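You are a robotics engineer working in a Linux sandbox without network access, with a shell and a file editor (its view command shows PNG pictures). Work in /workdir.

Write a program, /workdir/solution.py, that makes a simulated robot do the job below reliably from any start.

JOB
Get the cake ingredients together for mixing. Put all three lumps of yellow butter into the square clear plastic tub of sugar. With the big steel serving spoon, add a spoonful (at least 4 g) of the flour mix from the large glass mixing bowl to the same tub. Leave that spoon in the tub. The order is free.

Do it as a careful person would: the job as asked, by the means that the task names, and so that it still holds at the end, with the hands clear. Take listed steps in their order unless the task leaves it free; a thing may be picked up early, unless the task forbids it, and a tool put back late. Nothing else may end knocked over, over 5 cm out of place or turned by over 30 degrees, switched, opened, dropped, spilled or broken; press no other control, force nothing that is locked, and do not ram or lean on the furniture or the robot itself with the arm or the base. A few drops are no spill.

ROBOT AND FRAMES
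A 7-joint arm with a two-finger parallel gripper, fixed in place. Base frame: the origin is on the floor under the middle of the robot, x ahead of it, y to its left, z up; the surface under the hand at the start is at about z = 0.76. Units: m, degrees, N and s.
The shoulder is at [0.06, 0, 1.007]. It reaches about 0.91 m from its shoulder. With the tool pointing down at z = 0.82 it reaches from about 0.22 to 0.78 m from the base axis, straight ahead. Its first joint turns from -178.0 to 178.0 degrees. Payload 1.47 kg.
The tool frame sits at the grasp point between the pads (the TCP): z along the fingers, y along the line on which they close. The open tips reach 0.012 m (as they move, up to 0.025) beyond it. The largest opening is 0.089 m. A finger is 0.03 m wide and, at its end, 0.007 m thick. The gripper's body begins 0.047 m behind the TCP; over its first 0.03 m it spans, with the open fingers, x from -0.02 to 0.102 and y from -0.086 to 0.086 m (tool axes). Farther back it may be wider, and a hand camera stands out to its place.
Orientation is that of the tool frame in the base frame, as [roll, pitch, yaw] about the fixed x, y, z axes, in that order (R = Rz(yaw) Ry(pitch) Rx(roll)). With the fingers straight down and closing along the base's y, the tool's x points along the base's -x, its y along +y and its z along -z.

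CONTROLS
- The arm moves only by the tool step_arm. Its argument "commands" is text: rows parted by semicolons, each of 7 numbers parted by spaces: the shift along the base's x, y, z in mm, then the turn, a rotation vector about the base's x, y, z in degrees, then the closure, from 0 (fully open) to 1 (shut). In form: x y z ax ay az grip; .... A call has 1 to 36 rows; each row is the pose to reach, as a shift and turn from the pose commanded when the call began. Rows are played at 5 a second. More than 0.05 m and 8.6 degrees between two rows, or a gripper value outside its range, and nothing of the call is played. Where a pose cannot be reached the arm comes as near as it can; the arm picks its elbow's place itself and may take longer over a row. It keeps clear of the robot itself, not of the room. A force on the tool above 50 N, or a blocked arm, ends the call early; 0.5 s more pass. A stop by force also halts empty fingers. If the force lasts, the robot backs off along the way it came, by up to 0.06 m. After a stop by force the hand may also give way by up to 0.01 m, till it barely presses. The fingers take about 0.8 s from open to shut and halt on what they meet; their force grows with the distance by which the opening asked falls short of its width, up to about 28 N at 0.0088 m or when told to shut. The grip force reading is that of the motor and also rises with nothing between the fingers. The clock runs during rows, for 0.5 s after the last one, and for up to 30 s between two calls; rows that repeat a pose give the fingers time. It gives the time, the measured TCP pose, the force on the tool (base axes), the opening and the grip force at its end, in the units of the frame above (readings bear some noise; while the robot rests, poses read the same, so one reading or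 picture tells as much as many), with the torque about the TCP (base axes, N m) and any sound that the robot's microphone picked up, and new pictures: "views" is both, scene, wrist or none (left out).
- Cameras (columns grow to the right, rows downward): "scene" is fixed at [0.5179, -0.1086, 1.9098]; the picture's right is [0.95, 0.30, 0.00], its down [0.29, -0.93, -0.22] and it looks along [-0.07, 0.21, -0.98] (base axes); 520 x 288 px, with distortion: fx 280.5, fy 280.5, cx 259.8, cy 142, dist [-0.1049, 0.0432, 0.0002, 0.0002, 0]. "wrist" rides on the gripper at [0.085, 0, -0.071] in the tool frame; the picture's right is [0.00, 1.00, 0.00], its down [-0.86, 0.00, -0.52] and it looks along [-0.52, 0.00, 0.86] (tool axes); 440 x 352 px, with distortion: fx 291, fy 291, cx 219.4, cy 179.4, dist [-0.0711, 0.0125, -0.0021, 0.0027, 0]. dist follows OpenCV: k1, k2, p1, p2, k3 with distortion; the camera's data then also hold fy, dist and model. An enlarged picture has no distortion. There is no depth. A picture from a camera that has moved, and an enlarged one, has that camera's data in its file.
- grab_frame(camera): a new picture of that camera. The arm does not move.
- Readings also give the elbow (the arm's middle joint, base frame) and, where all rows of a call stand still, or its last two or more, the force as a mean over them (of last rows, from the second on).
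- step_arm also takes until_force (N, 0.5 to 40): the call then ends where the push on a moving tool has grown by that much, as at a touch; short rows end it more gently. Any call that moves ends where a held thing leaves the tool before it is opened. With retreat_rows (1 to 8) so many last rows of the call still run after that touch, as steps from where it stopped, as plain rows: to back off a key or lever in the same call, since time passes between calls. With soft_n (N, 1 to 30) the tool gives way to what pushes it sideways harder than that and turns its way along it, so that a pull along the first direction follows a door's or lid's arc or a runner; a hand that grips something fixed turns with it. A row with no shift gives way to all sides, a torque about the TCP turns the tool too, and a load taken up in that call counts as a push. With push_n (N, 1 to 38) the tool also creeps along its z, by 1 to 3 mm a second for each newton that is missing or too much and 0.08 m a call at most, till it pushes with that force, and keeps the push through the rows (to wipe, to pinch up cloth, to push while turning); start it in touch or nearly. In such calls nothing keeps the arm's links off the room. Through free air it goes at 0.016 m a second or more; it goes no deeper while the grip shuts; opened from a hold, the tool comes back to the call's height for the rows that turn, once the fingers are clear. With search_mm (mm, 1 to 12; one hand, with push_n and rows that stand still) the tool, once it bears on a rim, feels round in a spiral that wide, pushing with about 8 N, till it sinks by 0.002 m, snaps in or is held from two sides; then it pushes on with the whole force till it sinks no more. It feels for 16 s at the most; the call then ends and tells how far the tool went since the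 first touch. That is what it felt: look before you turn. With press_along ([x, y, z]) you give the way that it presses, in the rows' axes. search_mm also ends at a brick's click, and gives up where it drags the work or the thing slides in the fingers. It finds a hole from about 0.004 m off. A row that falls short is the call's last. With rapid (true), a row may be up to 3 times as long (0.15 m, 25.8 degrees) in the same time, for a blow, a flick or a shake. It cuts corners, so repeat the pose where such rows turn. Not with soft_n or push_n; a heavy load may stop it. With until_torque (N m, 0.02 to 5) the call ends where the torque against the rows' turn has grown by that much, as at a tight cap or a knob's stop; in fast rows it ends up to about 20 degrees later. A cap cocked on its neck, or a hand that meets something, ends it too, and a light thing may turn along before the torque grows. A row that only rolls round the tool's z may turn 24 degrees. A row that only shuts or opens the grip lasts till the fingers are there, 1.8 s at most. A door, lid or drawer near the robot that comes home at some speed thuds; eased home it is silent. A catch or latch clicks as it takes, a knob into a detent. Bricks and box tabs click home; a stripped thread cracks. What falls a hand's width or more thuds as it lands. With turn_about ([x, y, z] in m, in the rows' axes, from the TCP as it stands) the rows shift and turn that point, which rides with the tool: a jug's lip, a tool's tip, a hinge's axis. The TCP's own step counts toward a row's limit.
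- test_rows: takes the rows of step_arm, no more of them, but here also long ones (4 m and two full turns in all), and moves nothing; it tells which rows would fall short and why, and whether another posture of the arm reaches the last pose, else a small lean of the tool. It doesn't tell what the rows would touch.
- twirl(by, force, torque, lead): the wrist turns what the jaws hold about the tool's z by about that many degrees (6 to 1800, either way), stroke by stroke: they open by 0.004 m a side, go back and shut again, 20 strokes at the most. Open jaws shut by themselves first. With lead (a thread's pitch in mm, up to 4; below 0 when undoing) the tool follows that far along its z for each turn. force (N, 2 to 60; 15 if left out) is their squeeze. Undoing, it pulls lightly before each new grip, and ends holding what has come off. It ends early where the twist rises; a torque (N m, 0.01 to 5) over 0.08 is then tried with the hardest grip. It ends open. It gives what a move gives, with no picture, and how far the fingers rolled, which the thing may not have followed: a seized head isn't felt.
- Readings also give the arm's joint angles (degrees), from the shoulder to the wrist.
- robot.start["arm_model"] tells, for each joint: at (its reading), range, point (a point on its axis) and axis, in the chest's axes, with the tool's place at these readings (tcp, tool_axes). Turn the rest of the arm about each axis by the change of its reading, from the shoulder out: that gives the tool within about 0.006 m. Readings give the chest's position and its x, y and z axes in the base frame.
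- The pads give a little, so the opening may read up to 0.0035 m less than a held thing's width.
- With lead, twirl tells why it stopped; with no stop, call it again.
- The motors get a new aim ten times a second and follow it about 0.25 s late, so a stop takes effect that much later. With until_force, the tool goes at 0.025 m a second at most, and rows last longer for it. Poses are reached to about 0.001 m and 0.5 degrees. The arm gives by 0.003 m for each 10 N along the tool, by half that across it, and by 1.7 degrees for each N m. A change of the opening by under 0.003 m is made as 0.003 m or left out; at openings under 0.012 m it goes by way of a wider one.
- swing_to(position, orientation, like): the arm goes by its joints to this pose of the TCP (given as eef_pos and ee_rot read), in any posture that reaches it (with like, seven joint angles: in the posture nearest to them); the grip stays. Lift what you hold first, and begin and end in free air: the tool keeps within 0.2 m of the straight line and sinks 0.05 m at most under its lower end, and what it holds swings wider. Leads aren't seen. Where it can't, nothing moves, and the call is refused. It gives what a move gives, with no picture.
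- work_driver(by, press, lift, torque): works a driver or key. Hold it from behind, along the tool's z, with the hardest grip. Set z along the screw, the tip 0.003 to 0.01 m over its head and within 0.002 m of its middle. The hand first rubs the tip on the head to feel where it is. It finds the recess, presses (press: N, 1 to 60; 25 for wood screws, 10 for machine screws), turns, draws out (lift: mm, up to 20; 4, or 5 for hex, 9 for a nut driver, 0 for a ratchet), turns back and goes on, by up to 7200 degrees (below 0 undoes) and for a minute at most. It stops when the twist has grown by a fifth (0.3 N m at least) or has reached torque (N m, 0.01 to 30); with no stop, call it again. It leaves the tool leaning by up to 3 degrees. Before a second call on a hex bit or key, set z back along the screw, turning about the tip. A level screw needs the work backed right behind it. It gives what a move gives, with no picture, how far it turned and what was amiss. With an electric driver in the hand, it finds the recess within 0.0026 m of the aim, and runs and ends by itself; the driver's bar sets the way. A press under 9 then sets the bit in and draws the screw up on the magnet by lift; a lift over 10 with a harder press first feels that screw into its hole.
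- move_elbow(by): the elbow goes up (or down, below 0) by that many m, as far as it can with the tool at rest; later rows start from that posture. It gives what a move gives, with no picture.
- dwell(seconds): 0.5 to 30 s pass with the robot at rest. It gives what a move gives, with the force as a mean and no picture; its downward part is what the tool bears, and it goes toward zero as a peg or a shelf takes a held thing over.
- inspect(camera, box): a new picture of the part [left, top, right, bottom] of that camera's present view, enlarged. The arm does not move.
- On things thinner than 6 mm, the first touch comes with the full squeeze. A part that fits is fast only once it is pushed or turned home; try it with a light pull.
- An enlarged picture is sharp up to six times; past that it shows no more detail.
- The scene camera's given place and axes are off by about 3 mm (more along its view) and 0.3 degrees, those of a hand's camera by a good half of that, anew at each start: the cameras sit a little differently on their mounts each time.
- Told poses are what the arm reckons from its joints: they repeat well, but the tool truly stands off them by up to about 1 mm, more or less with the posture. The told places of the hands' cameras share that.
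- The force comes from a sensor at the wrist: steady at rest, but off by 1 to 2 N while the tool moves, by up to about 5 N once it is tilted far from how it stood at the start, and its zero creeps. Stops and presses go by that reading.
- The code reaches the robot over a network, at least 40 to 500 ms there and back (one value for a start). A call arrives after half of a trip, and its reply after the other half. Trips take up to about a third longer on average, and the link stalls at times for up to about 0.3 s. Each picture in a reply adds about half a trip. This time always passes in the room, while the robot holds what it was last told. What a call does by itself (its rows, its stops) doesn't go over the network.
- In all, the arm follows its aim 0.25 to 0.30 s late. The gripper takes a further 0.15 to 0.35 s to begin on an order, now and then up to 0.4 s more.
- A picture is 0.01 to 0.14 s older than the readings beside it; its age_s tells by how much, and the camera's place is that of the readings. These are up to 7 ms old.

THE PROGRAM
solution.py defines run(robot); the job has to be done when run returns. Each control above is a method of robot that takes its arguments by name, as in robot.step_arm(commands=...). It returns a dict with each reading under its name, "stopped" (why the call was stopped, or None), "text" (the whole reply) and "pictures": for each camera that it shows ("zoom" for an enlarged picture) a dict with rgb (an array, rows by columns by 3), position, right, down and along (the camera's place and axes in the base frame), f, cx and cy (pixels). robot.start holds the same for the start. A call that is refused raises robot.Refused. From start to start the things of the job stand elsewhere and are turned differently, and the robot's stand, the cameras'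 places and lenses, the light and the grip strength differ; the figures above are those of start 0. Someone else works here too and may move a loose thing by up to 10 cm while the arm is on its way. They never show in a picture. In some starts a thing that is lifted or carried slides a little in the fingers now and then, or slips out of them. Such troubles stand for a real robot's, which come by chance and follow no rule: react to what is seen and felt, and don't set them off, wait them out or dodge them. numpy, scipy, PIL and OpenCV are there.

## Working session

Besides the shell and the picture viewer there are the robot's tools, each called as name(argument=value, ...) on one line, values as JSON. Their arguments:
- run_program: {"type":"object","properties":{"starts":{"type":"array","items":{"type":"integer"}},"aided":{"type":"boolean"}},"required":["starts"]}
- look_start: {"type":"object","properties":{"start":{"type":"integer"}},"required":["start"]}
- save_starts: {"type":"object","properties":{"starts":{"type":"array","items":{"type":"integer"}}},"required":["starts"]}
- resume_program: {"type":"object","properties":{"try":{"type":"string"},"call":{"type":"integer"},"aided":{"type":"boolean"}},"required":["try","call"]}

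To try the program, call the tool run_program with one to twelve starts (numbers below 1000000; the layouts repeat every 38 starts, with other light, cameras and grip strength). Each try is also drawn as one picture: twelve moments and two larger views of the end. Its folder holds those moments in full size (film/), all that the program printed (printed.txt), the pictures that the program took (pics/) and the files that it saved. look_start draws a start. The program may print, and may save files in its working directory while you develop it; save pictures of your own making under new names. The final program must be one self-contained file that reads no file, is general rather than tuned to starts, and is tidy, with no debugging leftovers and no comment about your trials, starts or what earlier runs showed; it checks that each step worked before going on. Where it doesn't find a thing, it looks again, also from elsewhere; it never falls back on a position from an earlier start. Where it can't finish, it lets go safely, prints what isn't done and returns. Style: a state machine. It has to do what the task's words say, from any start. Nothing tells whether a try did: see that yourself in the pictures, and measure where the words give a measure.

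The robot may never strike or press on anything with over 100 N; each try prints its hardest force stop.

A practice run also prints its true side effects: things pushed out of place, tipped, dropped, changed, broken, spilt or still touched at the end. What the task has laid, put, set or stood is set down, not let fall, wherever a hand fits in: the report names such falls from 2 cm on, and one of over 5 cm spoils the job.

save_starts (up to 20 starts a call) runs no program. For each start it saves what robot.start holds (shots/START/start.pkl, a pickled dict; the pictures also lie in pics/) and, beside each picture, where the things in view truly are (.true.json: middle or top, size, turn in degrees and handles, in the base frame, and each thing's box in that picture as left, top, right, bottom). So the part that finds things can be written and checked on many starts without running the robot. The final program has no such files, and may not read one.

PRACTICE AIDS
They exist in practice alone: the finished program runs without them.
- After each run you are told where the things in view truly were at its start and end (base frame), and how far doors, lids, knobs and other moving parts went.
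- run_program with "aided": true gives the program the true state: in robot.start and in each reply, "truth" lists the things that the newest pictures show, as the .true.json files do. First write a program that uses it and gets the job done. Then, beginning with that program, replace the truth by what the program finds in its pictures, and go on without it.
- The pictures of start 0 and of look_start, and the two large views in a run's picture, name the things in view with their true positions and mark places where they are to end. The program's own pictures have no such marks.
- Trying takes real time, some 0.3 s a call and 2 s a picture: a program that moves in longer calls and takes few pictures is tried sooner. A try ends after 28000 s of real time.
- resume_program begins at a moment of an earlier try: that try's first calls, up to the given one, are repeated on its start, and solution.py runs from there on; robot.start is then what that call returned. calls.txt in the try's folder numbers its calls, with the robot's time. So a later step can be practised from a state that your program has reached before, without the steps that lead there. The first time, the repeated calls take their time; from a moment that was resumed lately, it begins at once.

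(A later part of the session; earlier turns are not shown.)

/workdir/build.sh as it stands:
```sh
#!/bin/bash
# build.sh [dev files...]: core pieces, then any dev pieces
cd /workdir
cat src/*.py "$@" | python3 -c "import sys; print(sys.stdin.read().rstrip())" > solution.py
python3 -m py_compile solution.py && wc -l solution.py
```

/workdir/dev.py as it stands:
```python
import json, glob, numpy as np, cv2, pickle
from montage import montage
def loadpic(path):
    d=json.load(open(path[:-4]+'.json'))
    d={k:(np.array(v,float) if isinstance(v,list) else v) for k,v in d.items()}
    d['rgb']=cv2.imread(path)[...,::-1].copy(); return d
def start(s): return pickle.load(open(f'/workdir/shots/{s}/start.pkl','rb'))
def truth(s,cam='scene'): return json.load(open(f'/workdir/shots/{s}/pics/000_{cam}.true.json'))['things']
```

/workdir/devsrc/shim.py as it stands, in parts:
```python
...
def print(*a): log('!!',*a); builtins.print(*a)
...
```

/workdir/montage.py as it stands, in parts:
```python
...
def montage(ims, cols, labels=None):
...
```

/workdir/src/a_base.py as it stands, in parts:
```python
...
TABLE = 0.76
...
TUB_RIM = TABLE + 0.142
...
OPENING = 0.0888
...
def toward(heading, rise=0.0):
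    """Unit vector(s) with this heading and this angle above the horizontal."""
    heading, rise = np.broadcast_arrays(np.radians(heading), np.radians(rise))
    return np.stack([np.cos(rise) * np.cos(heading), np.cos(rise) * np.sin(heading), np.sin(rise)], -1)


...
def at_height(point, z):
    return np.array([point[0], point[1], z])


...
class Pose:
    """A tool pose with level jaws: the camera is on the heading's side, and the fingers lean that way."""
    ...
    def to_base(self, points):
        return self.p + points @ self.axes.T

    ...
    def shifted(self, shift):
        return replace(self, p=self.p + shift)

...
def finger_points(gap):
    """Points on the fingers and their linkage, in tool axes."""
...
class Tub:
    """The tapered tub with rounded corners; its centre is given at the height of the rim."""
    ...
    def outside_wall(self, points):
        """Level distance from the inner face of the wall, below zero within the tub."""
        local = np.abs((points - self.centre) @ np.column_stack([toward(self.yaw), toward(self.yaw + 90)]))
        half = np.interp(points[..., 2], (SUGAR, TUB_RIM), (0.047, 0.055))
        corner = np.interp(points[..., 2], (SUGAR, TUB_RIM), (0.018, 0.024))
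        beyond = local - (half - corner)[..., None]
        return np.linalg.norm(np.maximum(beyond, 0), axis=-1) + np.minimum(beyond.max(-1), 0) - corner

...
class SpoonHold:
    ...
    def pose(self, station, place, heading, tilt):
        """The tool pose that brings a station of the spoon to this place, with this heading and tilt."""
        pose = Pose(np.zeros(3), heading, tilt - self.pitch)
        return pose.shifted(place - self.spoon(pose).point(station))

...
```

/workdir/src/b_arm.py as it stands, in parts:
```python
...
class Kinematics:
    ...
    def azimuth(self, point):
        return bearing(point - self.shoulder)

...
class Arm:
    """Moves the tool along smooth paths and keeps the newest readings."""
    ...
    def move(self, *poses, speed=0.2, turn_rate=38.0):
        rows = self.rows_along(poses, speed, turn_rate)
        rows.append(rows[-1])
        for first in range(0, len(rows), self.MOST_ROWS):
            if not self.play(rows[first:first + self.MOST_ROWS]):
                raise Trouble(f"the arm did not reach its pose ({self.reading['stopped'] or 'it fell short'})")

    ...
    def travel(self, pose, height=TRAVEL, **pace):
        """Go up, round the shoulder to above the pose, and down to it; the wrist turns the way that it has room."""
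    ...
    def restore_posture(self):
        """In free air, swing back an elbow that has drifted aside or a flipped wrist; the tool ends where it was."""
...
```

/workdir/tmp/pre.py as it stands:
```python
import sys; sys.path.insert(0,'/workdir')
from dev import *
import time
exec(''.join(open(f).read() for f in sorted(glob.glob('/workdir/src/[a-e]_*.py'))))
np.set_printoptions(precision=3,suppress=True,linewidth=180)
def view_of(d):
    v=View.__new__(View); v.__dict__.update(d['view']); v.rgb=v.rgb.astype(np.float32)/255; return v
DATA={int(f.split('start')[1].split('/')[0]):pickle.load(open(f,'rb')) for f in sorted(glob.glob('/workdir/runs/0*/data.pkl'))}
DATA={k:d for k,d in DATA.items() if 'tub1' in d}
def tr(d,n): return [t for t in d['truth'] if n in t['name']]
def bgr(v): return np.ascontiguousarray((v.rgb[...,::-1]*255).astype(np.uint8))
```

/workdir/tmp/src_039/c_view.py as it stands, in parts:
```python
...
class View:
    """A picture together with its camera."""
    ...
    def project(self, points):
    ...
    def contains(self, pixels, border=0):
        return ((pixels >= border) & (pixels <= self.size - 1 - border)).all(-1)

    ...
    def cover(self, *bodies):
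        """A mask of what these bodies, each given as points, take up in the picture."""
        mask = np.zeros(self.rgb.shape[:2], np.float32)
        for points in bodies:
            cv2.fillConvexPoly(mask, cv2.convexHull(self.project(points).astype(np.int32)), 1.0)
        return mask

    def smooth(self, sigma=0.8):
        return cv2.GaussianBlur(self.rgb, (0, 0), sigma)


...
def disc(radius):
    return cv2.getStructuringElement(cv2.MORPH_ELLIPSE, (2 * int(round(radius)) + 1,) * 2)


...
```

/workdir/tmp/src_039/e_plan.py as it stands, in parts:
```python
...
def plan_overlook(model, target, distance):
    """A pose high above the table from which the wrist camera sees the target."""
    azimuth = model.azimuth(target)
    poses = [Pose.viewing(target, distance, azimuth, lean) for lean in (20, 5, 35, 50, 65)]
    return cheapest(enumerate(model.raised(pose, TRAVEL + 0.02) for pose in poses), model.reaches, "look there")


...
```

View /workdir/tmp/m.png

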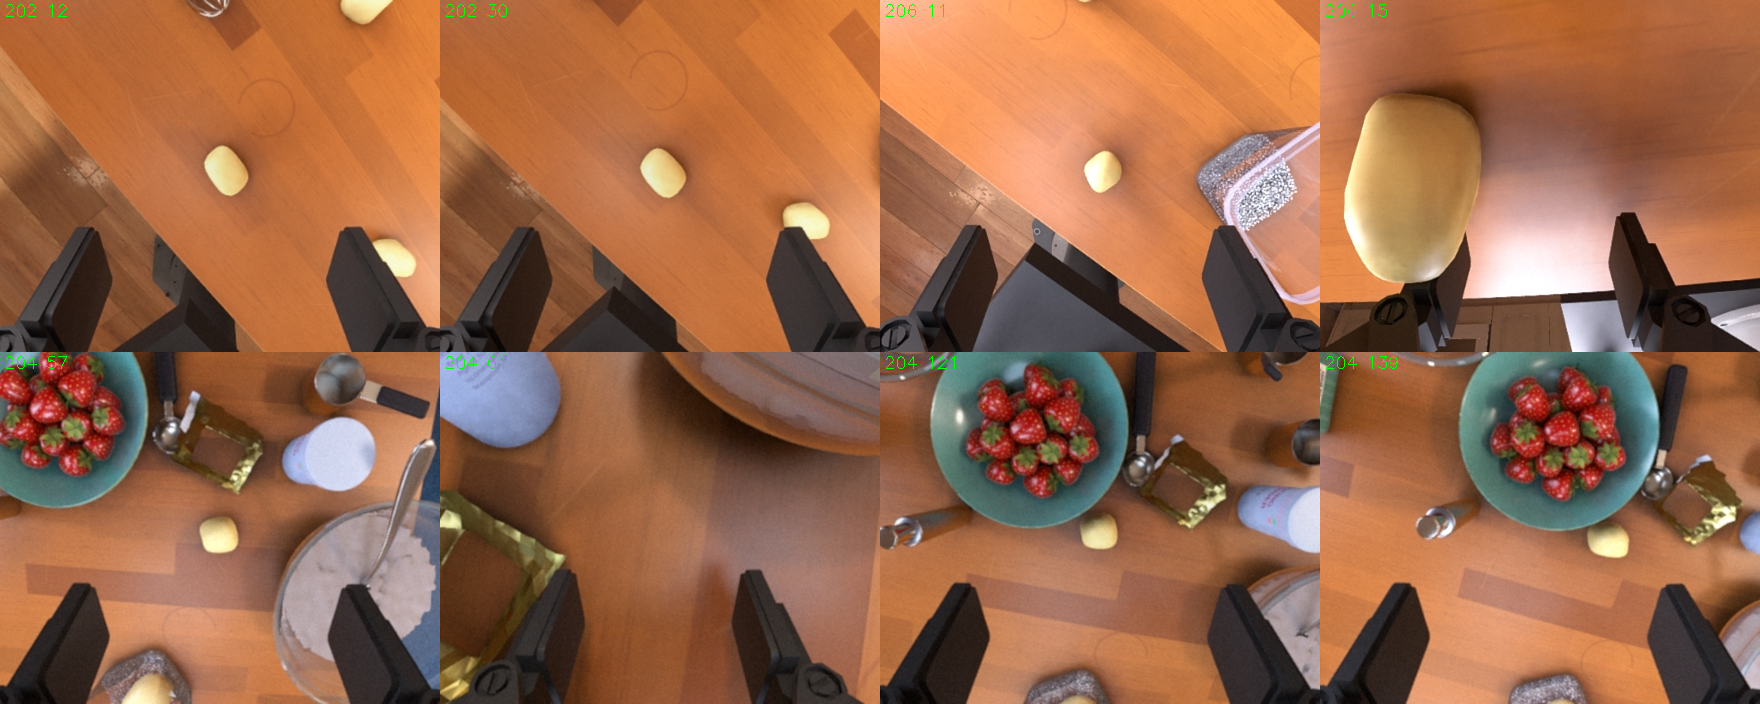

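```bash
cd /workdir; cp -r src tmp/src_054; cat > devsrc/collect2.py <<'E'

import pickle, traceback
def run(robot):
    data=[]; T=robot.start['truth']
    bowl=[t for t in T if 'glass mixing bowl' in t['name']][0]; yaw=bowl['yaw']+90; c=np.array(bowl['centre'])
    fr=lambda x,y: at_height(c+x*toward(yaw)+y*toward(yaw+90),TABLE+0.024)
    arm=Arm(robot); K=arm.model
    try:
        for dx,dy in ((-0.055,-0.02),(-0.03,0.07),(0.0,-0.16),(-0.02,-0.27),(-0.2,0.17)):
            target=fr(0.064+dx,0.417+dy); p=plan_overlook(K,target,0.32); az=K.azimuth(target)
            item=dict(target=target,mill=fr(0.064,0.417),yaw=yaw,views=[],poses=[],truth={})
            for k,shift in enumerate((-0.035*toward(az),0.035*toward(az+90),np.zeros(3))):
                q=p.shifted(shift)
                if k==0: arm.travel(q); arm.restore_posture()
                else: arm.move(q)
                r=robot.grab_frame(camera='wrist'); item['views'].append(r['pictures']['wrist']); item['poses'].append((q.p,q.heading,q.lean))
                item['truth']=r['truth']
            data.append(item)
    except Exception: traceback.print_exc()
    pickle.dump(data,open('stereo.pkl','wb'))
E
./build.sh devsrc/collect2.py
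```

```text
1619 solution.py
```

run_program(starts=[200,204,189,183,187,174,153,166,194,192], aided=true)

```text
start 200: the program ran to its end; ended at 44 s after 31 calls; force stops 0; side effects: none; picture: runs/055_start200/film.png
truly, at the start (base frame, m): butter piece middle [0.529, 0.471, 0.784], turned 84.0 degrees; clear plastic tub middle [0.492, 0.192, 0.831], turned -125.0 degrees; butter piece middle [0.691, 0.305, 0.789], turned 103.0 degrees; butter piece middle [0.712, 0.499, 0.782], turned -33.0 degrees; steel serving spoon middle [0.752, -0.01, 0.833], turned -173.0 degrees; large glass mixing bowl middle [0.704, -0.017, 0.813], turned -90.0 degrees
truly, at the end (base frame, m): butter piece middle [0.529, 0.471, 0.784], turned 84.0 degrees; clear plastic tub middle [0.492, 0.192, 0.831], turned -125.0 degrees; butter piece middle [0.691, 0.305, 0.789], turned 103.0 degrees; butter piece middle [0.712, 0.499, 0.782], turned -33.0 degrees; steel serving spoon middle [0.752, -0.01, 0.833], turned -173.0 degrees; large glass mixing bowl middle [0.704, -0.017, 0.813], turned -90.0 degrees; salt mill plunger middle [0.768, 0.4, 0.878], slid to -0.0 (shut 0.0, open 0.016); small steel whisk middle [0.5, 0.7, 0.783], turned -90.0 degrees; steel salt mill middle [0.768, 0.4, 0.812], turned -90.0 degrees; kitchen scale tare button middle [0.609, 0.865, 0.779], slid to -0.0 (shut 0.0, open 0.002); green flour bag middle [0.85, 0.654, 0.872]; strawberry middle [0.83, 0.354, 0.781], turned 33.0 degrees; strawberry middle [0.856, 0.378, 0.78], turned -70.0 degrees; strawberry middle [0.857, 0.351, 0.797], turned -40.0 degrees; strawberry middle [0.844, 0.328, 0.784], turned 71.0 degrees; strawberry middle [0.826, 0.31, 0.781], turned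 8.0 degrees
truly, parts that move: salt mill plunger slides from 0 (shut) to 16 (open) mm: -0 at the start, -0 to -0 on the way, -0 at the end; kitchen scale tare button slides from 0 (shut) to 2 (open) mm: -0 at the start, -0 to -0 on the way, -0 at the end

start 204: the program ran to its end; ended at 35 s after 31 calls; force stops 0; side effects: none; picture: runs/055_start204/film.png
truly, at the start (base frame, m): butter piece middle [0.438, 0.429, 0.784], turned -94.0 degrees; clear plastic tub middle [0.535, 0.126, 0.831], turned 33.0 degrees; butter piece middle [0.722, 0.387, 0.789], turned -130.0 degrees; butter piece middle [0.753, 0.044, 0.782], turned -70.0 degrees; steel serving spoon middle [0.752, -0.11, 0.833], turned -173.0 degrees; large glass mixing bowl middle [0.704, -0.117, 0.813], turned -90.0 degrees
truly, at the end (base frame, m): butter piece middle [0.438, 0.429, 0.784], turned -94.0 degrees; clear plastic tub middle [0.535, 0.126, 0.831], turned 33.0 degrees; butter piece middle [0.722, 0.387, 0.789], turned -130.0 degrees; butter piece middle [0.753, 0.044, 0.782], turned -70.0 degrees; steel serving spoon middle [0.752, -0.11, 0.833], turned -173.0 degrees; large glass mixing bowl middle [0.704, -0.117, 0.813], turned -90.0 degrees; small steel whisk middle [0.5, 0.6, 0.783], turned -90.0 degrees; salt mill plunger middle [0.768, 0.3, 0.878], slid to -0.0 (shut 0.0, open 0.016); steel salt mill middle [0.768, 0.3, 0.812], turned -90.0 degrees; kitchen scale tare button middle [0.609, 0.765, 0.779], slid to -0.0 (shut 0.0, open 0.002); green flour bag middle [0.85, 0.554, 0.872]; strawberry middle [0.83, 0.254, 0.781], turned 33.0 degrees; strawberry middle [0.856, 0.278, 0.78], turned -70.0 degrees; strawberry middle [0.857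, 0.251, 0.797], turned -40.0 degrees; strawberry middle [0.844, 0.228, 0.784], turned 71.0 degrees; strawberry middle [0.826, 0.21, 0.781], turned 8.0 degrees
truly, parts that move: salt mill plunger slides from 0 (shut) to 16 (open) mm: -0 at the start, -0 to -0 on the way, -0 at the end; kitchen scale tare button slides from 0 (shut) to 2 (open) mm: -0 at the start, -0 to -0 on the way, -0 at the end

start 189: the program ran to its end; ended at 41 s after 31 calls; force stops 0; side effects: none; picture: runs/055_start189/film.png
truly, at the start (base frame, m): butter piece middle [0.436, -0.626, 0.784], turned 59.0 degrees; clear plastic tub middle [0.219, -0.635, 0.831], turned 170.0 degrees; butter piece middle [0.634, -0.611, 0.789], turned 170.0 degrees; butter piece middle [0.367, -0.637, 0.782], turned 93.0 degrees; steel serving spoon middle [-0.01, -0.702, 0.833], turned 97.0 degrees; large glass mixing bowl middle [-0.017, -0.654, 0.813], turned 180.0 degrees
truly, at the end (base frame, m): butter piece middle [0.436, -0.626, 0.784], turned 59.0 degrees; clear plastic tub middle [0.219, -0.635, 0.831], turned 170.0 degrees; butter piece middle [0.634, -0.611, 0.789], turned 170.0 degrees; butter piece middle [0.367, -0.637, 0.782], turned 93.0 degrees; steel serving spoon middle [-0.01, -0.702, 0.833], turned 97.0 degrees; large glass mixing bowl middle [-0.017, -0.654, 0.813], turned 180.0 degrees; small steel whisk middle [0.7, -0.45, 0.783], turned 180.0 degrees; salt mill plunger middle [0.401, -0.718, 0.878], slid to -0.0 (shut 0.0, open 0.016); steel salt mill middle [0.401, -0.718, 0.812], turned 180.0 degrees; kitchen scale tare button middle [0.865, -0.559, 0.779], slid to -0.0 (shut 0.0, open 0.002); green flour bag middle [0.654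, -0.8, 0.872]; strawberry middle [0.354, -0.78, 0.781], turned -57.0 degrees; strawberry middle [0.378, -0.806, 0.78], turned -160.0 degrees; strawberry middle [0.351, -0.806, 0.797], turned -130.0 degrees; strawberry middle [0.328, -0.794, 0.784], turned -19.0 degrees; strawberry middle [0.31, -0.776, 0.781], turned -82.0 degrees
truly, parts that move: salt mill plunger slides from 0 (shut) to 16 (open) mm: -0 at the start, -0 to -0 on the way, -0 at the end; kitchen scale tare button slides from 0 (shut) to 2 (open) mm: -0 at the start, -0 to -0 on the way, -0 at the end

start 183: the program ran to its end; ended at 52 s after 30 calls; force stops 0; side effects: none; picture: runs/055_start183/film.png
truly, at the start (base frame, m): butter piece middle [0.123, 0.603, 0.784], turned 51.0 degrees; clear plastic tub middle [0.345, 0.61, 0.831], turned -29.0 degrees; butter piece middle [0.016, 0.876, 0.789], turned -89.0 degrees; butter piece middle [0.076, 0.556, 0.782], turned -152.0 degrees; steel serving spoon middle [0.539, 0.525, 0.833], turned -128.0 degrees; large glass mixing bowl middle [0.51, 0.486, 0.813], turned -45.0 degrees
truly, at the end (base frame, m): butter piece middle [0.123, 0.603, 0.784], turned 51.0 degrees; clear plastic tub middle [0.345, 0.61, 0.831], turned -29.0 degrees; butter piece middle [0.016, 0.876, 0.789], turned -89.0 degrees; butter piece middle [0.076, 0.556, 0.782], turned -152.0 degrees; steel serving spoon middle [0.539, 0.525, 0.833], turned -128.0 degrees; large glass mixing bowl middle [0.51, 0.486, 0.813], turned -45.0 degrees; small steel whisk middle [-0.142, 0.848, 0.783], turned -45.0 degrees; steel salt mill middle [0.259, 0.826, 0.812], turned -45.0 degrees; green flour bag middle [0.138, 1.063, 0.872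]; strawberry middle [0.336, 0.838, 0.781], turned 78.0 degrees; strawberry middle [0.338, 0.872, 0.78], turned -25.0 degrees; strawberry middle [0.357, 0.854, 0.797], turned 5.0 degrees; strawberry middle [0.364, 0.803, 0.781], turned 53.0 degrees; strawberry middle [0.365, 0.829, 0.784], turned 116.0 degrees; strawberry middle [0.378, 0.882, 0.805], turned -159.0 degrees; strawberry middle [0.39, 0.85, 0.804], turned 89.0 degrees
truly, parts that move: salt mill plunger slides from 0 (shut) to 16 (open) mm: -0 at the start, -0 to -0 on the way, -0 at the end

start 187: the program ran to its end; ended at 39 s after 31 calls; force stops 0; side effects: none; picture: runs/055_start187/film.png
truly, at the start (base frame, m): butter piece middle [0.393, 0.229, 0.784], turned 121.0 degrees; clear plastic tub middle [0.468, 0.021, 0.831], turned -72.0 degrees; butter piece middle [0.586, 0.208, 0.789], turned 132.0 degrees; butter piece middle [0.72, 0.19, 0.782], turned -94.0 degrees; steel serving spoon middle [0.652, -0.31, 0.833], turned -173.0 degrees; large glass mixing bowl middle [0.604, -0.317, 0.813], turned -90.0 degrees; salt mill plunger middle [0.668, 0.1, 0.878], slid to -0.0 (shut 0.0, open 0.016)
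truly, at the end (base frame, m): butter piece middle [0.393, 0.229, 0.784], turned 121.0 degrees; clear plastic tub middle [0.468, 0.021, 0.831], turned -72.0 degrees; butter piece middle [0.586, 0.208, 0.789], turned 132.0 degrees; butter piece middle [0.72, 0.19, 0.782], turned -94.0 degrees; steel serving spoon middle [0.652, -0.31, 0.833], turned -173.0 degrees; large glass mixing bowl middle [0.604, -0.317, 0.813], turned -90.0 degrees; small steel whisk middle [0.4, 0.4, 0.783], turned -90.0 degrees; steel salt mill middle [0.668, 0.1, 0.812], turned -90.0 degrees; kitchen scale tare button middle [0.509, 0.565, 0.779], slid to -0.0 (shut 0.0, open 0.002); green flour bag middle [0.75, 0.354, 0.872]; strawberry middle [0.73, 0.054, 0.781], turned 33.0 degrees; strawberry middle [0.756, 0.078, 0.78], turned -70.0 degrees; strawberry middle [0.756, 0.051, 0.797], turned -40.0 degrees; strawberry middle [0.744, 0.028, 0.784], turned 71.0 degrees; strawberry middle [0.726, 0.01, 0.781], turned 8.0 degrees; strawberry middle [0.791, 0.056, 0.805], turned 156.0 degrees
truly, parts that move: salt mill plunger slides from 0 (shut) to 16 (open) mm: -0 at the start, -0 to -0 on the way, -0 at the end; kitchen scale tare button slides from 0 (shut) to 2 (open) mm: -0 at the start, -0 to -0 on the way, -0 at the end

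start 174: the program ran to its end; ended at 42 s after 31 calls; force stops 0; side effects: none; picture: runs/055_start174/film.png
truly, at the start (base frame, m): butter piece middle [0.673, 0.061, 0.784], turned 131.0 degrees; clear plastic tub middle [0.541, -0.009, 0.831], turned -7.0 degrees; butter piece middle [0.277, 0.234, 0.789], turned 139.0 degrees; butter piece middle [0.707, 0.34, 0.782], turned 120.0 degrees; steel serving spoon middle [0.702, -0.26, 0.833], turned -173.0 degrees; large glass mixing bowl middle [0.654, -0.267, 0.813], turned -90.0 degrees
truly, at the end (base frame, m): butter piece middle [0.673, 0.061, 0.784], turned 131.0 degrees; clear plastic tub middle [0.541, -0.009, 0.831], turned -7.0 degrees; butter piece middle [0.277, 0.234, 0.789], turned 139.0 degrees; butter piece middle [0.707, 0.34, 0.782], turned 120.0 degrees; steel serving spoon middle [0.702, -0.26, 0.833], turned -173.0 degrees; large glass mixing bowl middle [0.654, -0.267, 0.813], turned -90.0 degrees; small steel whisk middle [0.45, 0.45, 0.783], turned -90.0 degrees; salt mill plunger middle [0.718, 0.151, 0.878], slid to -0.0 (shut 0.0, open 0.016); steel salt mill middle [0.718, 0.151, 0.812], turned -90.0 degrees; green flour bag middle [0.8, 0.404, 0.872]; strawberry middle [0.78, 0.104, 0.781], turned 33.0 degrees; strawberry middle [0.806, 0.128, 0.78], turned -70.0 degrees; strawberry middle [0.806, 0.101, 0.797], turned -40.0 degrees; strawberry middle [0.794, 0.078, 0.784], turned 71.0 degrees; strawberry middle [0.776, 0.06, 0.781], turned 8.0 degrees; strawberry middle [0.829, 0.112, 0.782], turned -38.0 degrees
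truly, parts that move: salt mill plunger slides from 0 (shut) to 16 (open) mm: -0 at the start, -0 to -0 on the way, -0 at the end

start 153: the program ran to its end; ended at 45 s after 31 calls; force stops 0; side effects: none; picture: runs/055_start153/film.png
truly, at the start (base frame, m): butter piece middle [0.582, 0.056, 0.784], turned 80.0 degrees; clear plastic tub middle [0.564, 0.229, 0.831], turned 91.0 degrees; butter piece middle [0.426, 0.171, 0.789], turned 54.0 degrees; butter piece middle [0.507, 0.385, 0.782], turned 13.0 degrees; steel serving spoon middle [0.702, -0.11, 0.833], turned -173.0 degrees; large glass mixing bowl middle [0.654, -0.117, 0.813], turned -90.0 degrees
truly, at the end (base frame, m): butter piece middle [0.582, 0.056, 0.784], turned 80.0 degrees; clear plastic tub middle [0.564, 0.229, 0.831], turned 91.0 degrees; butter piece middle [0.426, 0.171, 0.789], turned 54.0 degrees; butter piece middle [0.507, 0.385, 0.782], turned 13.0 degrees; steel serving spoon middle [0.702, -0.11, 0.833], turned -173.0 degrees; large glass mixing bowl middle [0.654, -0.117, 0.813], turned -90.0 degrees; small steel whisk middle [0.45, 0.6, 0.783], turned -90.0 degrees; salt mill plunger middle [0.718, 0.3, 0.878], slid to -0.0 (shut 0.0, open 0.016); steel salt mill middle [0.718, 0.3, 0.812], turned -90.0 degrees; green flour bag middle [0.8, 0.554, 0.872]; strawberry middle [0.78, 0.254, 0.781], turned 33.0 degrees; strawberry middle [0.806, 0.278, 0.78], turned -70.0 degrees; strawberry middle [0.807, 0.251, 0.797], turned -40.0 degrees; strawberry middle [0.794, 0.228, 0.784], turned 71.0 degrees; strawberry middle [0.776, 0.21, 0.781], turned 8.0 degrees; strawberry middle [0.829, 0.262, 0.782], turned -38.0 degrees
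truly, parts that move: salt mill plunger slides from 0 (shut) to 16 (open) mm: -0 at the start, -0 to -0 on the way, -0 at the end

start 166: the program ran to its end; ended at 36 s after 31 calls; force stops 0; side effects: none; picture: runs/055_start166/film.png
truly, at the start (base frame, m): butter piece middle [0.438, 0.429, 0.784], turned -94.0 degrees; clear plastic tub middle [0.535, 0.126, 0.831], turned 33.0 degrees; butter piece middle [0.722, 0.387, 0.789], turned -130.0 degrees; butter piece middle [0.753, 0.044, 0.782], turned -70.0 degrees; steel serving spoon middle [0.752, -0.11, 0.833], turned -173.0 degrees; large glass mixing bowl middle [0.704, -0.117, 0.813], turned -90.0 degrees
truly, at the end (base frame, m): butter piece middle [0.438, 0.429, 0.784], turned -94.0 degrees; clear plastic tub middle [0.535, 0.126, 0.831], turned 33.0 degrees; butter piece middle [0.722, 0.387, 0.789], turned -130.0 degrees; butter piece middle [0.753, 0.044, 0.782], turned -70.0 degrees; steel serving spoon middle [0.752, -0.11, 0.833], turned -173.0 degrees; large glass mixing bowl middle [0.704, -0.117, 0.813], turned -90.0 degrees; small steel whisk middle [0.5, 0.6, 0.783], turned -90.0 degrees; steel salt mill middle [0.768, 0.3, 0.812], turned -90.0 degrees; green flour bag middle [0.85, 0.554, 0.872]; strawberry middle [0.83, 0.254, 0.781], turned 33.0 degrees; strawberry middle [0.856, 0.278, 0.78], turned -70.0 degrees; strawberry middle [0.857, 0.251, 0.797], turned -40.0 degrees; strawberry middle [0.844, 0.228, 0.784], turned 71.0 degrees; strawberry middle [0.826, 0.21, 0.781], turned 8.0 degrees; strawberry middle [0.891, 0.255, 0.805], turned 156.0 degrees; kitchen scale middle [0.695, 0.82, 0.769], turned -90.0 degrees
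truly, parts that move: salt mill plunger slides from 0 (shut) to 16 (open) mm: -0 at the start, -0 to -0 on the way, -0 at the end

start 194: the program ran to its end; ended at 46 s after 31 calls; force stops 0; side effects: none; picture: runs/055_start194/film.png
truly, at the start (base frame, m): butter piece middle [0.583, 0.293, 0.784], turned 139.0 degrees; clear plastic tub middle [0.472, 0.168, 0.831], turned 78.0 degrees; butter piece middle [0.505, 0.639, 0.789], turned 1.0 degrees; butter piece middle [0.629, 0.406, 0.782], turned -102.0 degrees; steel serving spoon middle [0.702, -0.06, 0.833], turned -173.0 degrees; large glass mixing bowl middle [0.654, -0.067, 0.813], turned -90.0 degrees
truly, at the end (base frame, m): butter piece middle [0.583, 0.293, 0.784], turned 139.0 degrees; clear plastic tub middle [0.472, 0.168, 0.831], turned 78.0 degrees; butter piece middle [0.505, 0.639, 0.789], turned 1.0 degrees; butter piece middle [0.629, 0.406, 0.782], turned -102.0 degrees; steel serving spoon middle [0.702, -0.06, 0.833], turned -173.0 degrees; large glass mixing bowl middle [0.654, -0.067, 0.813], turned -90.0 degrees; small steel whisk middle [0.45, 0.65, 0.783], turned -90.0 degrees; salt mill plunger middle [0.718, 0.35, 0.878], slid to -0.0 (shut 0.0, open 0.016); steel salt mill middle [0.718, 0.35, 0.812], turned -90.0 degrees; green flour bag middle [0.8, 0.604, 0.872]; strawberry middle [0.78, 0.304, 0.781], turned 33.0 degrees; strawberry middle [0.806, 0.328, 0.78], turned -70.0 degrees; strawberry middle [0.807, 0.301, 0.797], turned -40.0 degrees; strawberry middle [0.794, 0.278, 0.784], turned 71.0 degrees; strawberry middle [0.776, 0.26, 0.781], turned 8.0 degrees; kitchen scale middle [0.645, 0.87, 0.769], turned -90.0 degrees
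truly, parts that move: salt mill plunger slides from 0 (shut) to 16 (open) mm: -0 at the start, -0 to -0 on the way, -0 at the end

start 192: the program ran to its end; ended at 41 s after 31 calls; force stops 0; side effects: none; picture: runs/055_start192/film.png
truly, at the start (base frame, m): butter piece middle [0.562, 0.409, 0.784], turned 121.0 degrees; clear plastic tub middle [0.496, 0.191, 0.831], turned 58.0 degrees; butter piece middle [0.316, 0.279, 0.789], turned -64.0 degrees; butter piece middle [0.655, 0.262, 0.782], turned -24.0 degrees; steel serving spoon middle [0.702, -0.11, 0.833], turned -173.0 degrees; large glass mixing bowl middle [0.654, -0.117, 0.813], turned -90.0 degrees
truly, at the end (base frame, m): butter piece middle [0.562, 0.409, 0.784], turned 121.0 degrees; clear plastic tub middle [0.496, 0.191, 0.831], turned 58.0 degrees; butter piece middle [0.316, 0.279, 0.789], turned -64.0 degrees; butter piece middle [0.655, 0.262, 0.782], turned -24.0 degrees; steel serving spoon middle [0.702, -0.11, 0.833], turned -173.0 degrees; large glass mixing bowl middle [0.654, -0.117, 0.813], turned -90.0 degrees; small steel whisk middle [0.45, 0.6, 0.783], turned -90.0 degrees; salt mill plunger middle [0.718, 0.301, 0.878], slid to -0.0 (shut 0.0, open 0.016); steel salt mill middle [0.718, 0.301, 0.812], turned -90.0 degrees; green flour bag middle [0.8, 0.554, 0.872]; strawberry middle [0.78, 0.254, 0.781], turned 33.0 degrees; strawberry middle [0.806, 0.278, 0.78], turned -70.0 degrees; strawberry middle [0.806, 0.251, 0.797], turned -40.0 degrees; strawberry middle [0.794, 0.228, 0.784], turned 71.0 degrees; strawberry middle [0.776, 0.21, 0.781], turned 8.0 degrees; strawberry middle [0.829, 0.262, 0.782], turned -38.0 degrees
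truly, parts that move: salt mill plunger slides from 0 (shut) to 16 (open) mm: -0 at the start, -0 to -0 on the way, -0 at the end
```

```bash
cd /workdir; ./build.sh; cat > tmp/st.py <<'E'
exec(open('/workdir/tmp/pre.py').read())
ST={int(f.split('start')[1].split('/')[0]):pickle.load(open(f,'rb')) for f in sorted(glob.glob('/workdir/runs/055*/stereo.pkl'))}
def sweep(views,dbg=False):
    *others,view=views
    heights=np.arange(-0.012,0.24,0.004)
    pixels=np.dstack(np.meshgrid(*[np.arange(0,n,2) for n in view.size])).astype(np.float32)
    rays=view.rays(pixels).reshape(*pixels.shape[:2],3); rays/=np.maximum(-rays[...,2:],0.1)
    logs=[np.log(one.smooth(1.0)+0.15) for one in views]
    own=cv2.remap(logs[-1],pixels,None,cv2.INTER_LINEAR)
    costs=[]
    for h in heights:
        pts=view.eye+rays*(view.eye[2]-TABLE-h)
        d=[np.abs(cv2.remap(l,one.project(pts).astype(np.float32),None,cv2.INTER_LINEAR,borderValue=(np.nan,)*3)-own).mean(-1) for one,l in zip(others,logs)]
        d=np.nan_to_num(np.minimum(d,0.3),nan=0.3).mean(0)
        costs.append(cv2.GaussianBlur(d,(0,0),2.0))
    costs=np.array(costs); best=costs.argmin(0); low=costs.min(0)
    rival=np.where(np.abs(np.arange(len(heights))[:,None,None]-best)>5,costs,9).min(0)
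    h=heights[best]
    pts=view.eye+rays*(view.eye[2]-TABLE-h[...,None])
    return h,low,rival,pts,pixels
if __name__=='__main__':
    ims=[];lab=[]
    for s,k in ((200,0),(204,2),(189,1),(174,3),(153,4),(194,0)):
        it=ST[s][k]; views=[View(p) for p in it['views']]; t=time.time()
        h,low,rival,pts,px=sweep(views); print(time.time()-t)
        sure=(rival>1.25*low+0.006)
        col=cv2.applyColorMap(np.clip(h/0.16*255,0,255).astype(np.uint8),cv2.COLORMAP_TURBO); col[~sure]=128
        ims+=[bgr(views[-1]),cv2.resize(col,None,fx=2,fy=2,interpolation=cv2.INTER_NEAREST)]; lab+=[f'{s} {k}','']
    cv2.imwrite('tmp/m.png',montage(ims,4,lab))
    for t in ST[200][0]['truth']+ST[200][3]['truth']+ST[200][4]['truth']:
        if 'strawberry'!=t['name']: print(t['name'],t.get('centre'),t.get('size'),t.get('foot_top_z'))
E
python3 tmp/st.py
```

```text
1597 solution.py
3.5061724185943604
2.4330694675445557
1.1815824508666992
2.652862787246704
1.580160140991211
2.422292709350586
butter piece [0.529, 0.471, 0.784] [0.041, 0.038, 0.048] [0.76, 0.808]
clear plastic tub [0.492, 0.192, 0.831] [0.121, 0.121, 0.142] [0.76, 0.902]
butter piece [0.691, 0.305, 0.789] [0.037, 0.055, 0.058] [0.76, 0.818]
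butter piece [0.712, 0.499, 0.782] [0.042, 0.037, 0.044] [0.76, 0.804]
steel serving spoon [0.752, -0.01, 0.833] [0.245, 0.04, 0.013] [0.759, 0.907]
large glass mixing bowl [0.704, -0.017, 0.813] [0.217, 0.212, 0.106] [0.76, 0.866]
salt mill plunger [0.768, 0.4, 0.878] None None
steel salt mill [0.768, 0.4, 0.812] [0.027, 0.027, 0.105] [0.76, 0.865]
butter piece [0.529, 0.471, 0.784] [0.041, 0.038, 0.048] [0.76, 0.808]
clear plastic tub [0.492, 0.192, 0.831] [0.121, 0.121, 0.142] [0.76, 0.902]
butter piece [0.691, 0.305, 0.789] [0.037, 0.055, 0.058] [0.76, 0.818]
butter piece [0.712, 0.499, 0.782] [0.042, 0.037, 0.044] [0.76, 0.804]
steel serving spoon [0.752, -0.01, 0.833] [0.245, 0.04, 0.013] [0.759, 0.907]
large glass mixing bowl [0.704, -0.017, 0.813] [0.217, 0.212, 0.106] [0.76, 0.866]
baking powder lid [0.844, 0.052, 0.857] [0.059, 0.058, 0.013] [0.85, 0.863]
white baking powder tub [0.844, 0.052, 0.81] [0.052, 0.052, 0.1] [0.76, 0.86]
gold butter wrapper [0.848, 0.151, 0.788] [0.087, 0.064, 0.063] [0.751, 0.824]
narrow steel measuring cup [0.91, 0.009, 0.791] [0.048, 0.113, 0.061] [0.76, 0.821]
salt mill plunger [0.768, 0.4, 0.878] None None
butter piece [0.529, 0.471, 0.784] [0.041, 0.038, 0.048] [0.76, 0.808]
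clear plastic tub [0.492, 0.192, 0.831] [0.121, 0.121, 0.142] [0.76, 0.902]
butter piece [0.691, 0.305, 0.789] [0.037, 0.055, 0.058] [0.76, 0.818]
butter piece [0.712, 0.499, 0.782] [0.042, 0.037, 0.044] [0.76, 0.804]
steel serving spoon [0.752, -0.01, 0.833] [0.245, 0.04, 0.013] [0.759, 0.907]
large glass mixing bowl [0.704, -0.017, 0.813] [0.217, 0.212, 0.106] [0.76, 0.866]
salt mill plunger [0.768, 0.4, 0.878] None None
small steel whisk [0.5, 0.7, 0.783] [0.222, 0.046, 0.048] [0.758, 0.808]
steel salt mill [0.768, 0.4, 0.812] [0.027, 0.027, 0.105] [0.76, 0.865]
kitchen scale tare button [0.609, 0.865, 0.779] None None
green flour bag [0.85, 0.654, 0.872] None None
```

View /workdir/tmp/m.png

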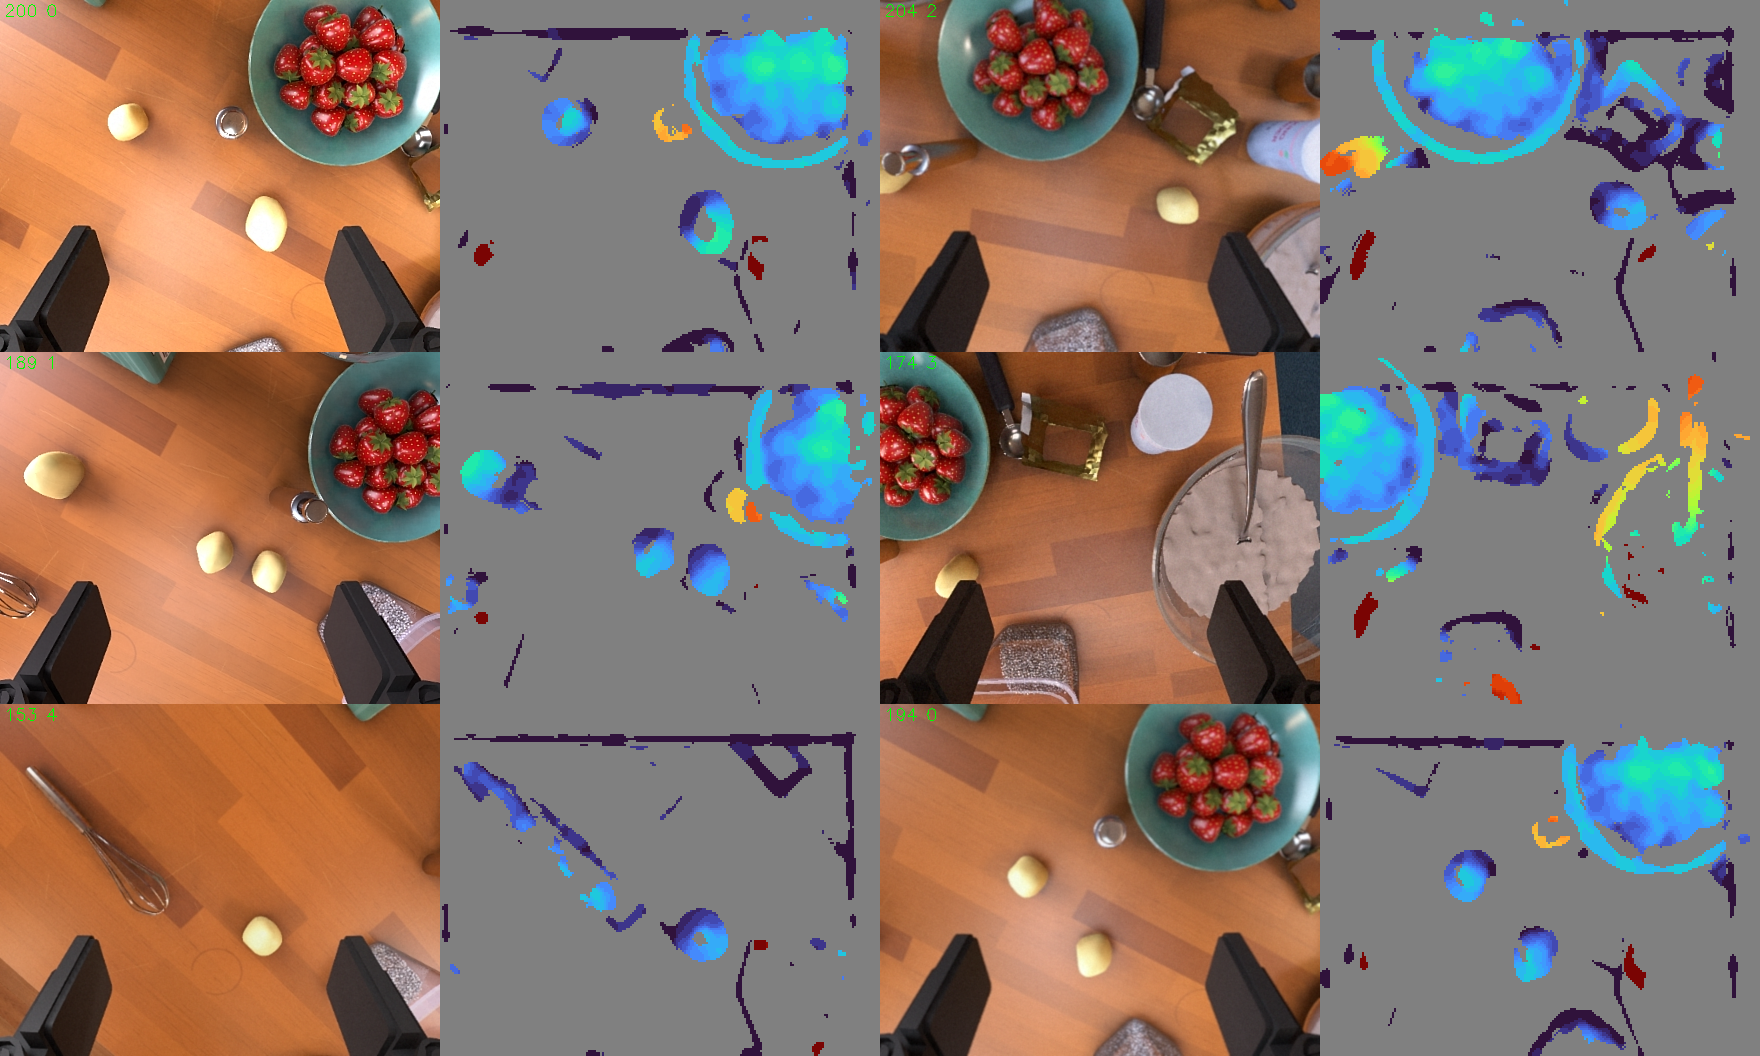

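```bash
cd /workdir; cat > tmp/st2.py <<'E'
exec(open('/workdir/tmp/pre.py').read())
ST={int(f.split('start')[1].split('/')[0]):pickle.load(open(f,'rb')) for f in sorted(glob.glob('/workdir/runs/055*/stereo.pkl'))}
def find_relief(views, pose, gain=1.3, floor=0.008, dbg=None):
    *others, view = views
    fingers = finger_points(OPENING)
    hidden = view.cover(*(pose.to_base(fingers[side * fingers[:, 1] > 0]) for side in (-1, 1)))
    hidden = cv2.dilate(hidden, disc(6))[..., None] > 0
    *shades, own = (np.where(hidden, np.nan, np.log(one.smooth(1.0) + 0.15)) for one in views)
    pixels = np.dstack(np.meshgrid(*(np.arange(0, size, 2) for size in view.size)))
    rays = view.rays(pixels).reshape(*pixels.shape[:2], 3)
    rays /= np.maximum(-rays[..., 2:], 0.1)
    levels, costs = TABLE + np.arange(0, 0.2, 0.005), []
    for level in levels:
        places = view.eye + rays * (view.eye[2] - level)
        seen = [cv2.remap(shade, other.project(places).astype(np.float32), None, cv2.INTER_LINEAR,
                          borderValue=(np.nan,) * 3) for other, shade in zip(others, shades)]
        unlike = np.minimum(np.abs(seen - own[::2, ::2]).mean(-1), 0.3)
        total, weight = (cv2.GaussianBlur(np.float32(part).mean(0), (0, 0), 2.0) for part in (np.nan_to_num(unlike), np.isfinite(unlike)))
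        costs.append(np.where(weight > 0.4, total / (weight + 1e-6), np.nan))
    costs = np.array(costs)
    best = np.nan_to_num(costs, nan=1.0).argmin(0)
    lower = np.where(np.arange(len(levels))[:, None, None] < best - 4, costs, 1.0).min(0)
    sure = (best > 5) & (lower > gain * np.fmin.reduce(costs) + floor)
    sure = ndimage.binary_opening(sure)
    if dbg is not None: dbg+=[sure,levels[best]-TABLE]
    return (view.eye + rays * (view.eye[2] - levels[best][..., None]))[sure]
if __name__=='__main__':
    ims=[];lab=[]
    for s,its in ST.items():
      T=truth(s%38); tt=[t for t in T if 'plastic tub' in t['name']][0]; tub=Tub(at_height(tt['centre'],TUB_RIM),tt['yaw'])
      for k,it in enumerate(its):
        views=[View(p) for p in it['views']]; t=time.time(); dbg=[]
        pts=find_relief(views,Pose(*it['poses'][-1]),dbg=dbg); t=time.time()-t
        R=np.column_stack([toward(it['yaw']),toward(it['yaw']+90)]); loc=(pts-it['mill'])@R; h=pts[:,2]-TABLE
        dm=np.linalg.norm(loc,axis=1); mill=dm<0.024
        known=mill|(tub.outside_wall(pts)<0.025)|(np.linalg.norm(loc-[-0.064,-0.417],axis=1)<0.125)|((np.abs(loc[:,1]+0.402)<0.03)&(loc[:,0]>0)&(loc[:,0]<0.11))|(np.linalg.norm(loc-[0.076,-0.348],axis=1)<0.045)|((loc[:,1]>0.17)&(loc[:,0]>0.02))
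        known|=(np.linalg.norm(loc-[0.095,-0.1],axis=1)<0.115)&(h<0.09)
        near=np.linalg.norm((pts-it['target'])[:,:2],axis=1)<0.15
        false=~known&(h>0.072)&near
        inview=views[-1].contains(views[-1].project(at_height(it['mill'],TABLE+0.11)),8)
        print(s,k,'%.1fs'%t,'mill in view' if inview else '-',(mill&(h>0.09)).sum(),np.percentile(h[mill],[50,90,100]) if mill.any() else '','false',false.sum(),np.c_[loc,h][false].mean(0) if false.any() else '')
        if false.sum()>3 or (inview and (mill&(h>0.09)).sum()<40):
            col=cv2.applyColorMap(np.clip(dbg[1]/0.16*255,0,255).astype(np.uint8),cv2.COLORMAP_TURBO); col[~dbg[0]]=128
            ims+=[bgr(views[-1]),cv2.resize(col,None,fx=2,fy=2,interpolation=cv2.INTER_NEAREST)]; lab+=[f'{s} {k}','']
    cv2.imwrite('tmp/m.png',montage(ims[:12],4,lab[:12]))
E
python3 tmp/st2.py 2>&1 | cut -c1-150
```

```text
153 0 1.4s mill in view 96 [0.105 0.115 0.12 ] false 139 [-0.026  0.011  0.193]
153 1 1.1s mill in view 213 [0.125 0.13  0.16 ] false 80 [-0.029  0.09   0.182]
153 2 1.2s mill in view 360 [0.105 0.13  0.135] false 73 [-0.011 -0.244  0.184]
153 3 1.2s - 0  false 14 [-0.086 -0.203  0.194]
153 4 1.2s - 0  false 0 
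166 0 1.1s mill in view 94 [0.1  0.11 0.11] false 38 [-0.053 -0.077  0.14 ]
166 1 1.2s mill in view 139 [0.1   0.105 0.13 ] false 138 [0.03  0.035 0.167]
166 2 1.0s mill in view 170 [0.105 0.13  0.13 ] false 23 [-0.086 -0.103  0.195]
166 3 1.1s - 0  false 14 [ 0.096 -0.246  0.195]
166 4 1.3s - 0  false 73 [-0.184  0.28   0.187]
174 0 1.2s mill in view 74 [0.105 0.11  0.11 ] false 23 [-0.    -0.107  0.19 ]
174 1 1.2s mill in view 126 [0.105 0.13  0.13 ] false 214 [-0.004  0.076  0.187]
174 2 1.1s mill in view 396 [0.1  0.13 0.13] false 114 [ 0.076 -0.22   0.183]
174 3 1.3s - 0  false 20 [-0.009 -0.14   0.182]
174 4 1.3s - 0  false 142 [-0.128  0.116  0.177]
183 0 1.1s mill in view 129 [0.1  0.13 0.13] false 11 [-0.119 -0.131  0.182]
183 1 1.2s mill in view 234 [0.1   0.125 0.125] false 17 [-0.118 -0.042  0.193]
183 2 1.2s mill in view 373 [0.1  0.13 0.13] false 15 [-0.086 -0.069  0.191]
183 3 1.1s - 0  false 22 [ 0.081 -0.259  0.195]
183 4 1.2s - 0  false 57 [-0.141  0.189  0.131]
187 0 1.3s mill in view 8 [0.09  0.095 0.095] false 99 [-0.02  -0.078  0.189]
187 1 1.3s mill in view 143 [0.105 0.13  0.135] false 21 [-0.006  0.015  0.129]
187 2 1.2s mill in view 333 [0.1   0.125 0.135] false 108 [-0.003 -0.183  0.168]
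187 3 1.1s - 0 [0.03  0.035 0.035] false 16 [ 0.068 -0.278  0.14 ]
187 4 1.0s - 0  false 53 [-0.226  0.068  0.161]
189 0 1.1s mill in view 85 [0.105 0.105 0.125] false 67 [-0.026 -0.093  0.175]
189 1 1.1s mill in view 182 [0.105 0.13  0.13 ] false 15 [-0.093 -0.041  0.137]
189 2 1.1s mill in view 406 [0.105 0.13  0.13 ] false 16 [-0.022 -0.216  0.18 ]
189 3 1.2s - 0  false 0 
189 4 1.2s - 0  false 38 [-0.196  0.154  0.168]
192 0 1.2s mill in view 99 [0.11  0.125 0.125] false 54 [-0.082 -0.094  0.17 ]
192 1 1.0s mill in view 194 [0.095 0.125 0.13 ] false 100 [0.034 0.058 0.177]
192 2 1.1s mill in view 358 [0.1   0.125 0.13 ] false 68 [ 0.002 -0.216  0.18 ]
192 3 1.1s - 0  false 254 [ 0.1   -0.274  0.166]
192 4 1.0s - 0  false 981 [-0.141  0.173  0.187]
194 0 1.0s mill in view 71 [0.105 0.11  0.115] false 68 [-0.019 -0.11   0.178]
194 1 1.0s mill in view 230 [0.105 0.135 0.135] false 19 [ 0.003 -0.003  0.121]
194 2 1.2s mill in view 462 [0.105 0.13  0.135] false 41 [-0.036 -0.124  0.192]
194 3 1.1s - 0  false 0 
194 4 1.3s - 0  false 16 [-0.152  0.168  0.174]
200 0 1.2s mill in view 115 [0.11  0.12  0.125] false 63 [-0.059 -0.112  0.148]
200 1 1.2s mill in view 197 [0.105 0.13  0.13 ] false 46 [-0.073 -0.047  0.132]
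200 2 1.2s mill in view 388 [0.105 0.13  0.13 ] false 23 [-0.012 -0.231  0.144]
200 3 1.1s - 0  false 0 
200 4 1.0s - 0  false 31 [-0.193  0.092  0.157]
204 0 1.1s mill in view 148 [0.115 0.12  0.12 ] false 8 [-0.087 -0.101  0.145]
204 1 1.0s mill in view 178 [0.105 0.135 0.135] false 12 [-0.077 -0.027  0.166]
204 2 1.0s mill in view 398 [0.105 0.13  0.135] false 10 [-0.09  -0.18   0.172]
204 3 0.9s - 0  false 0 
204 4 1.1s - 0  false 164 [-0.173  0.141  0.175]
```

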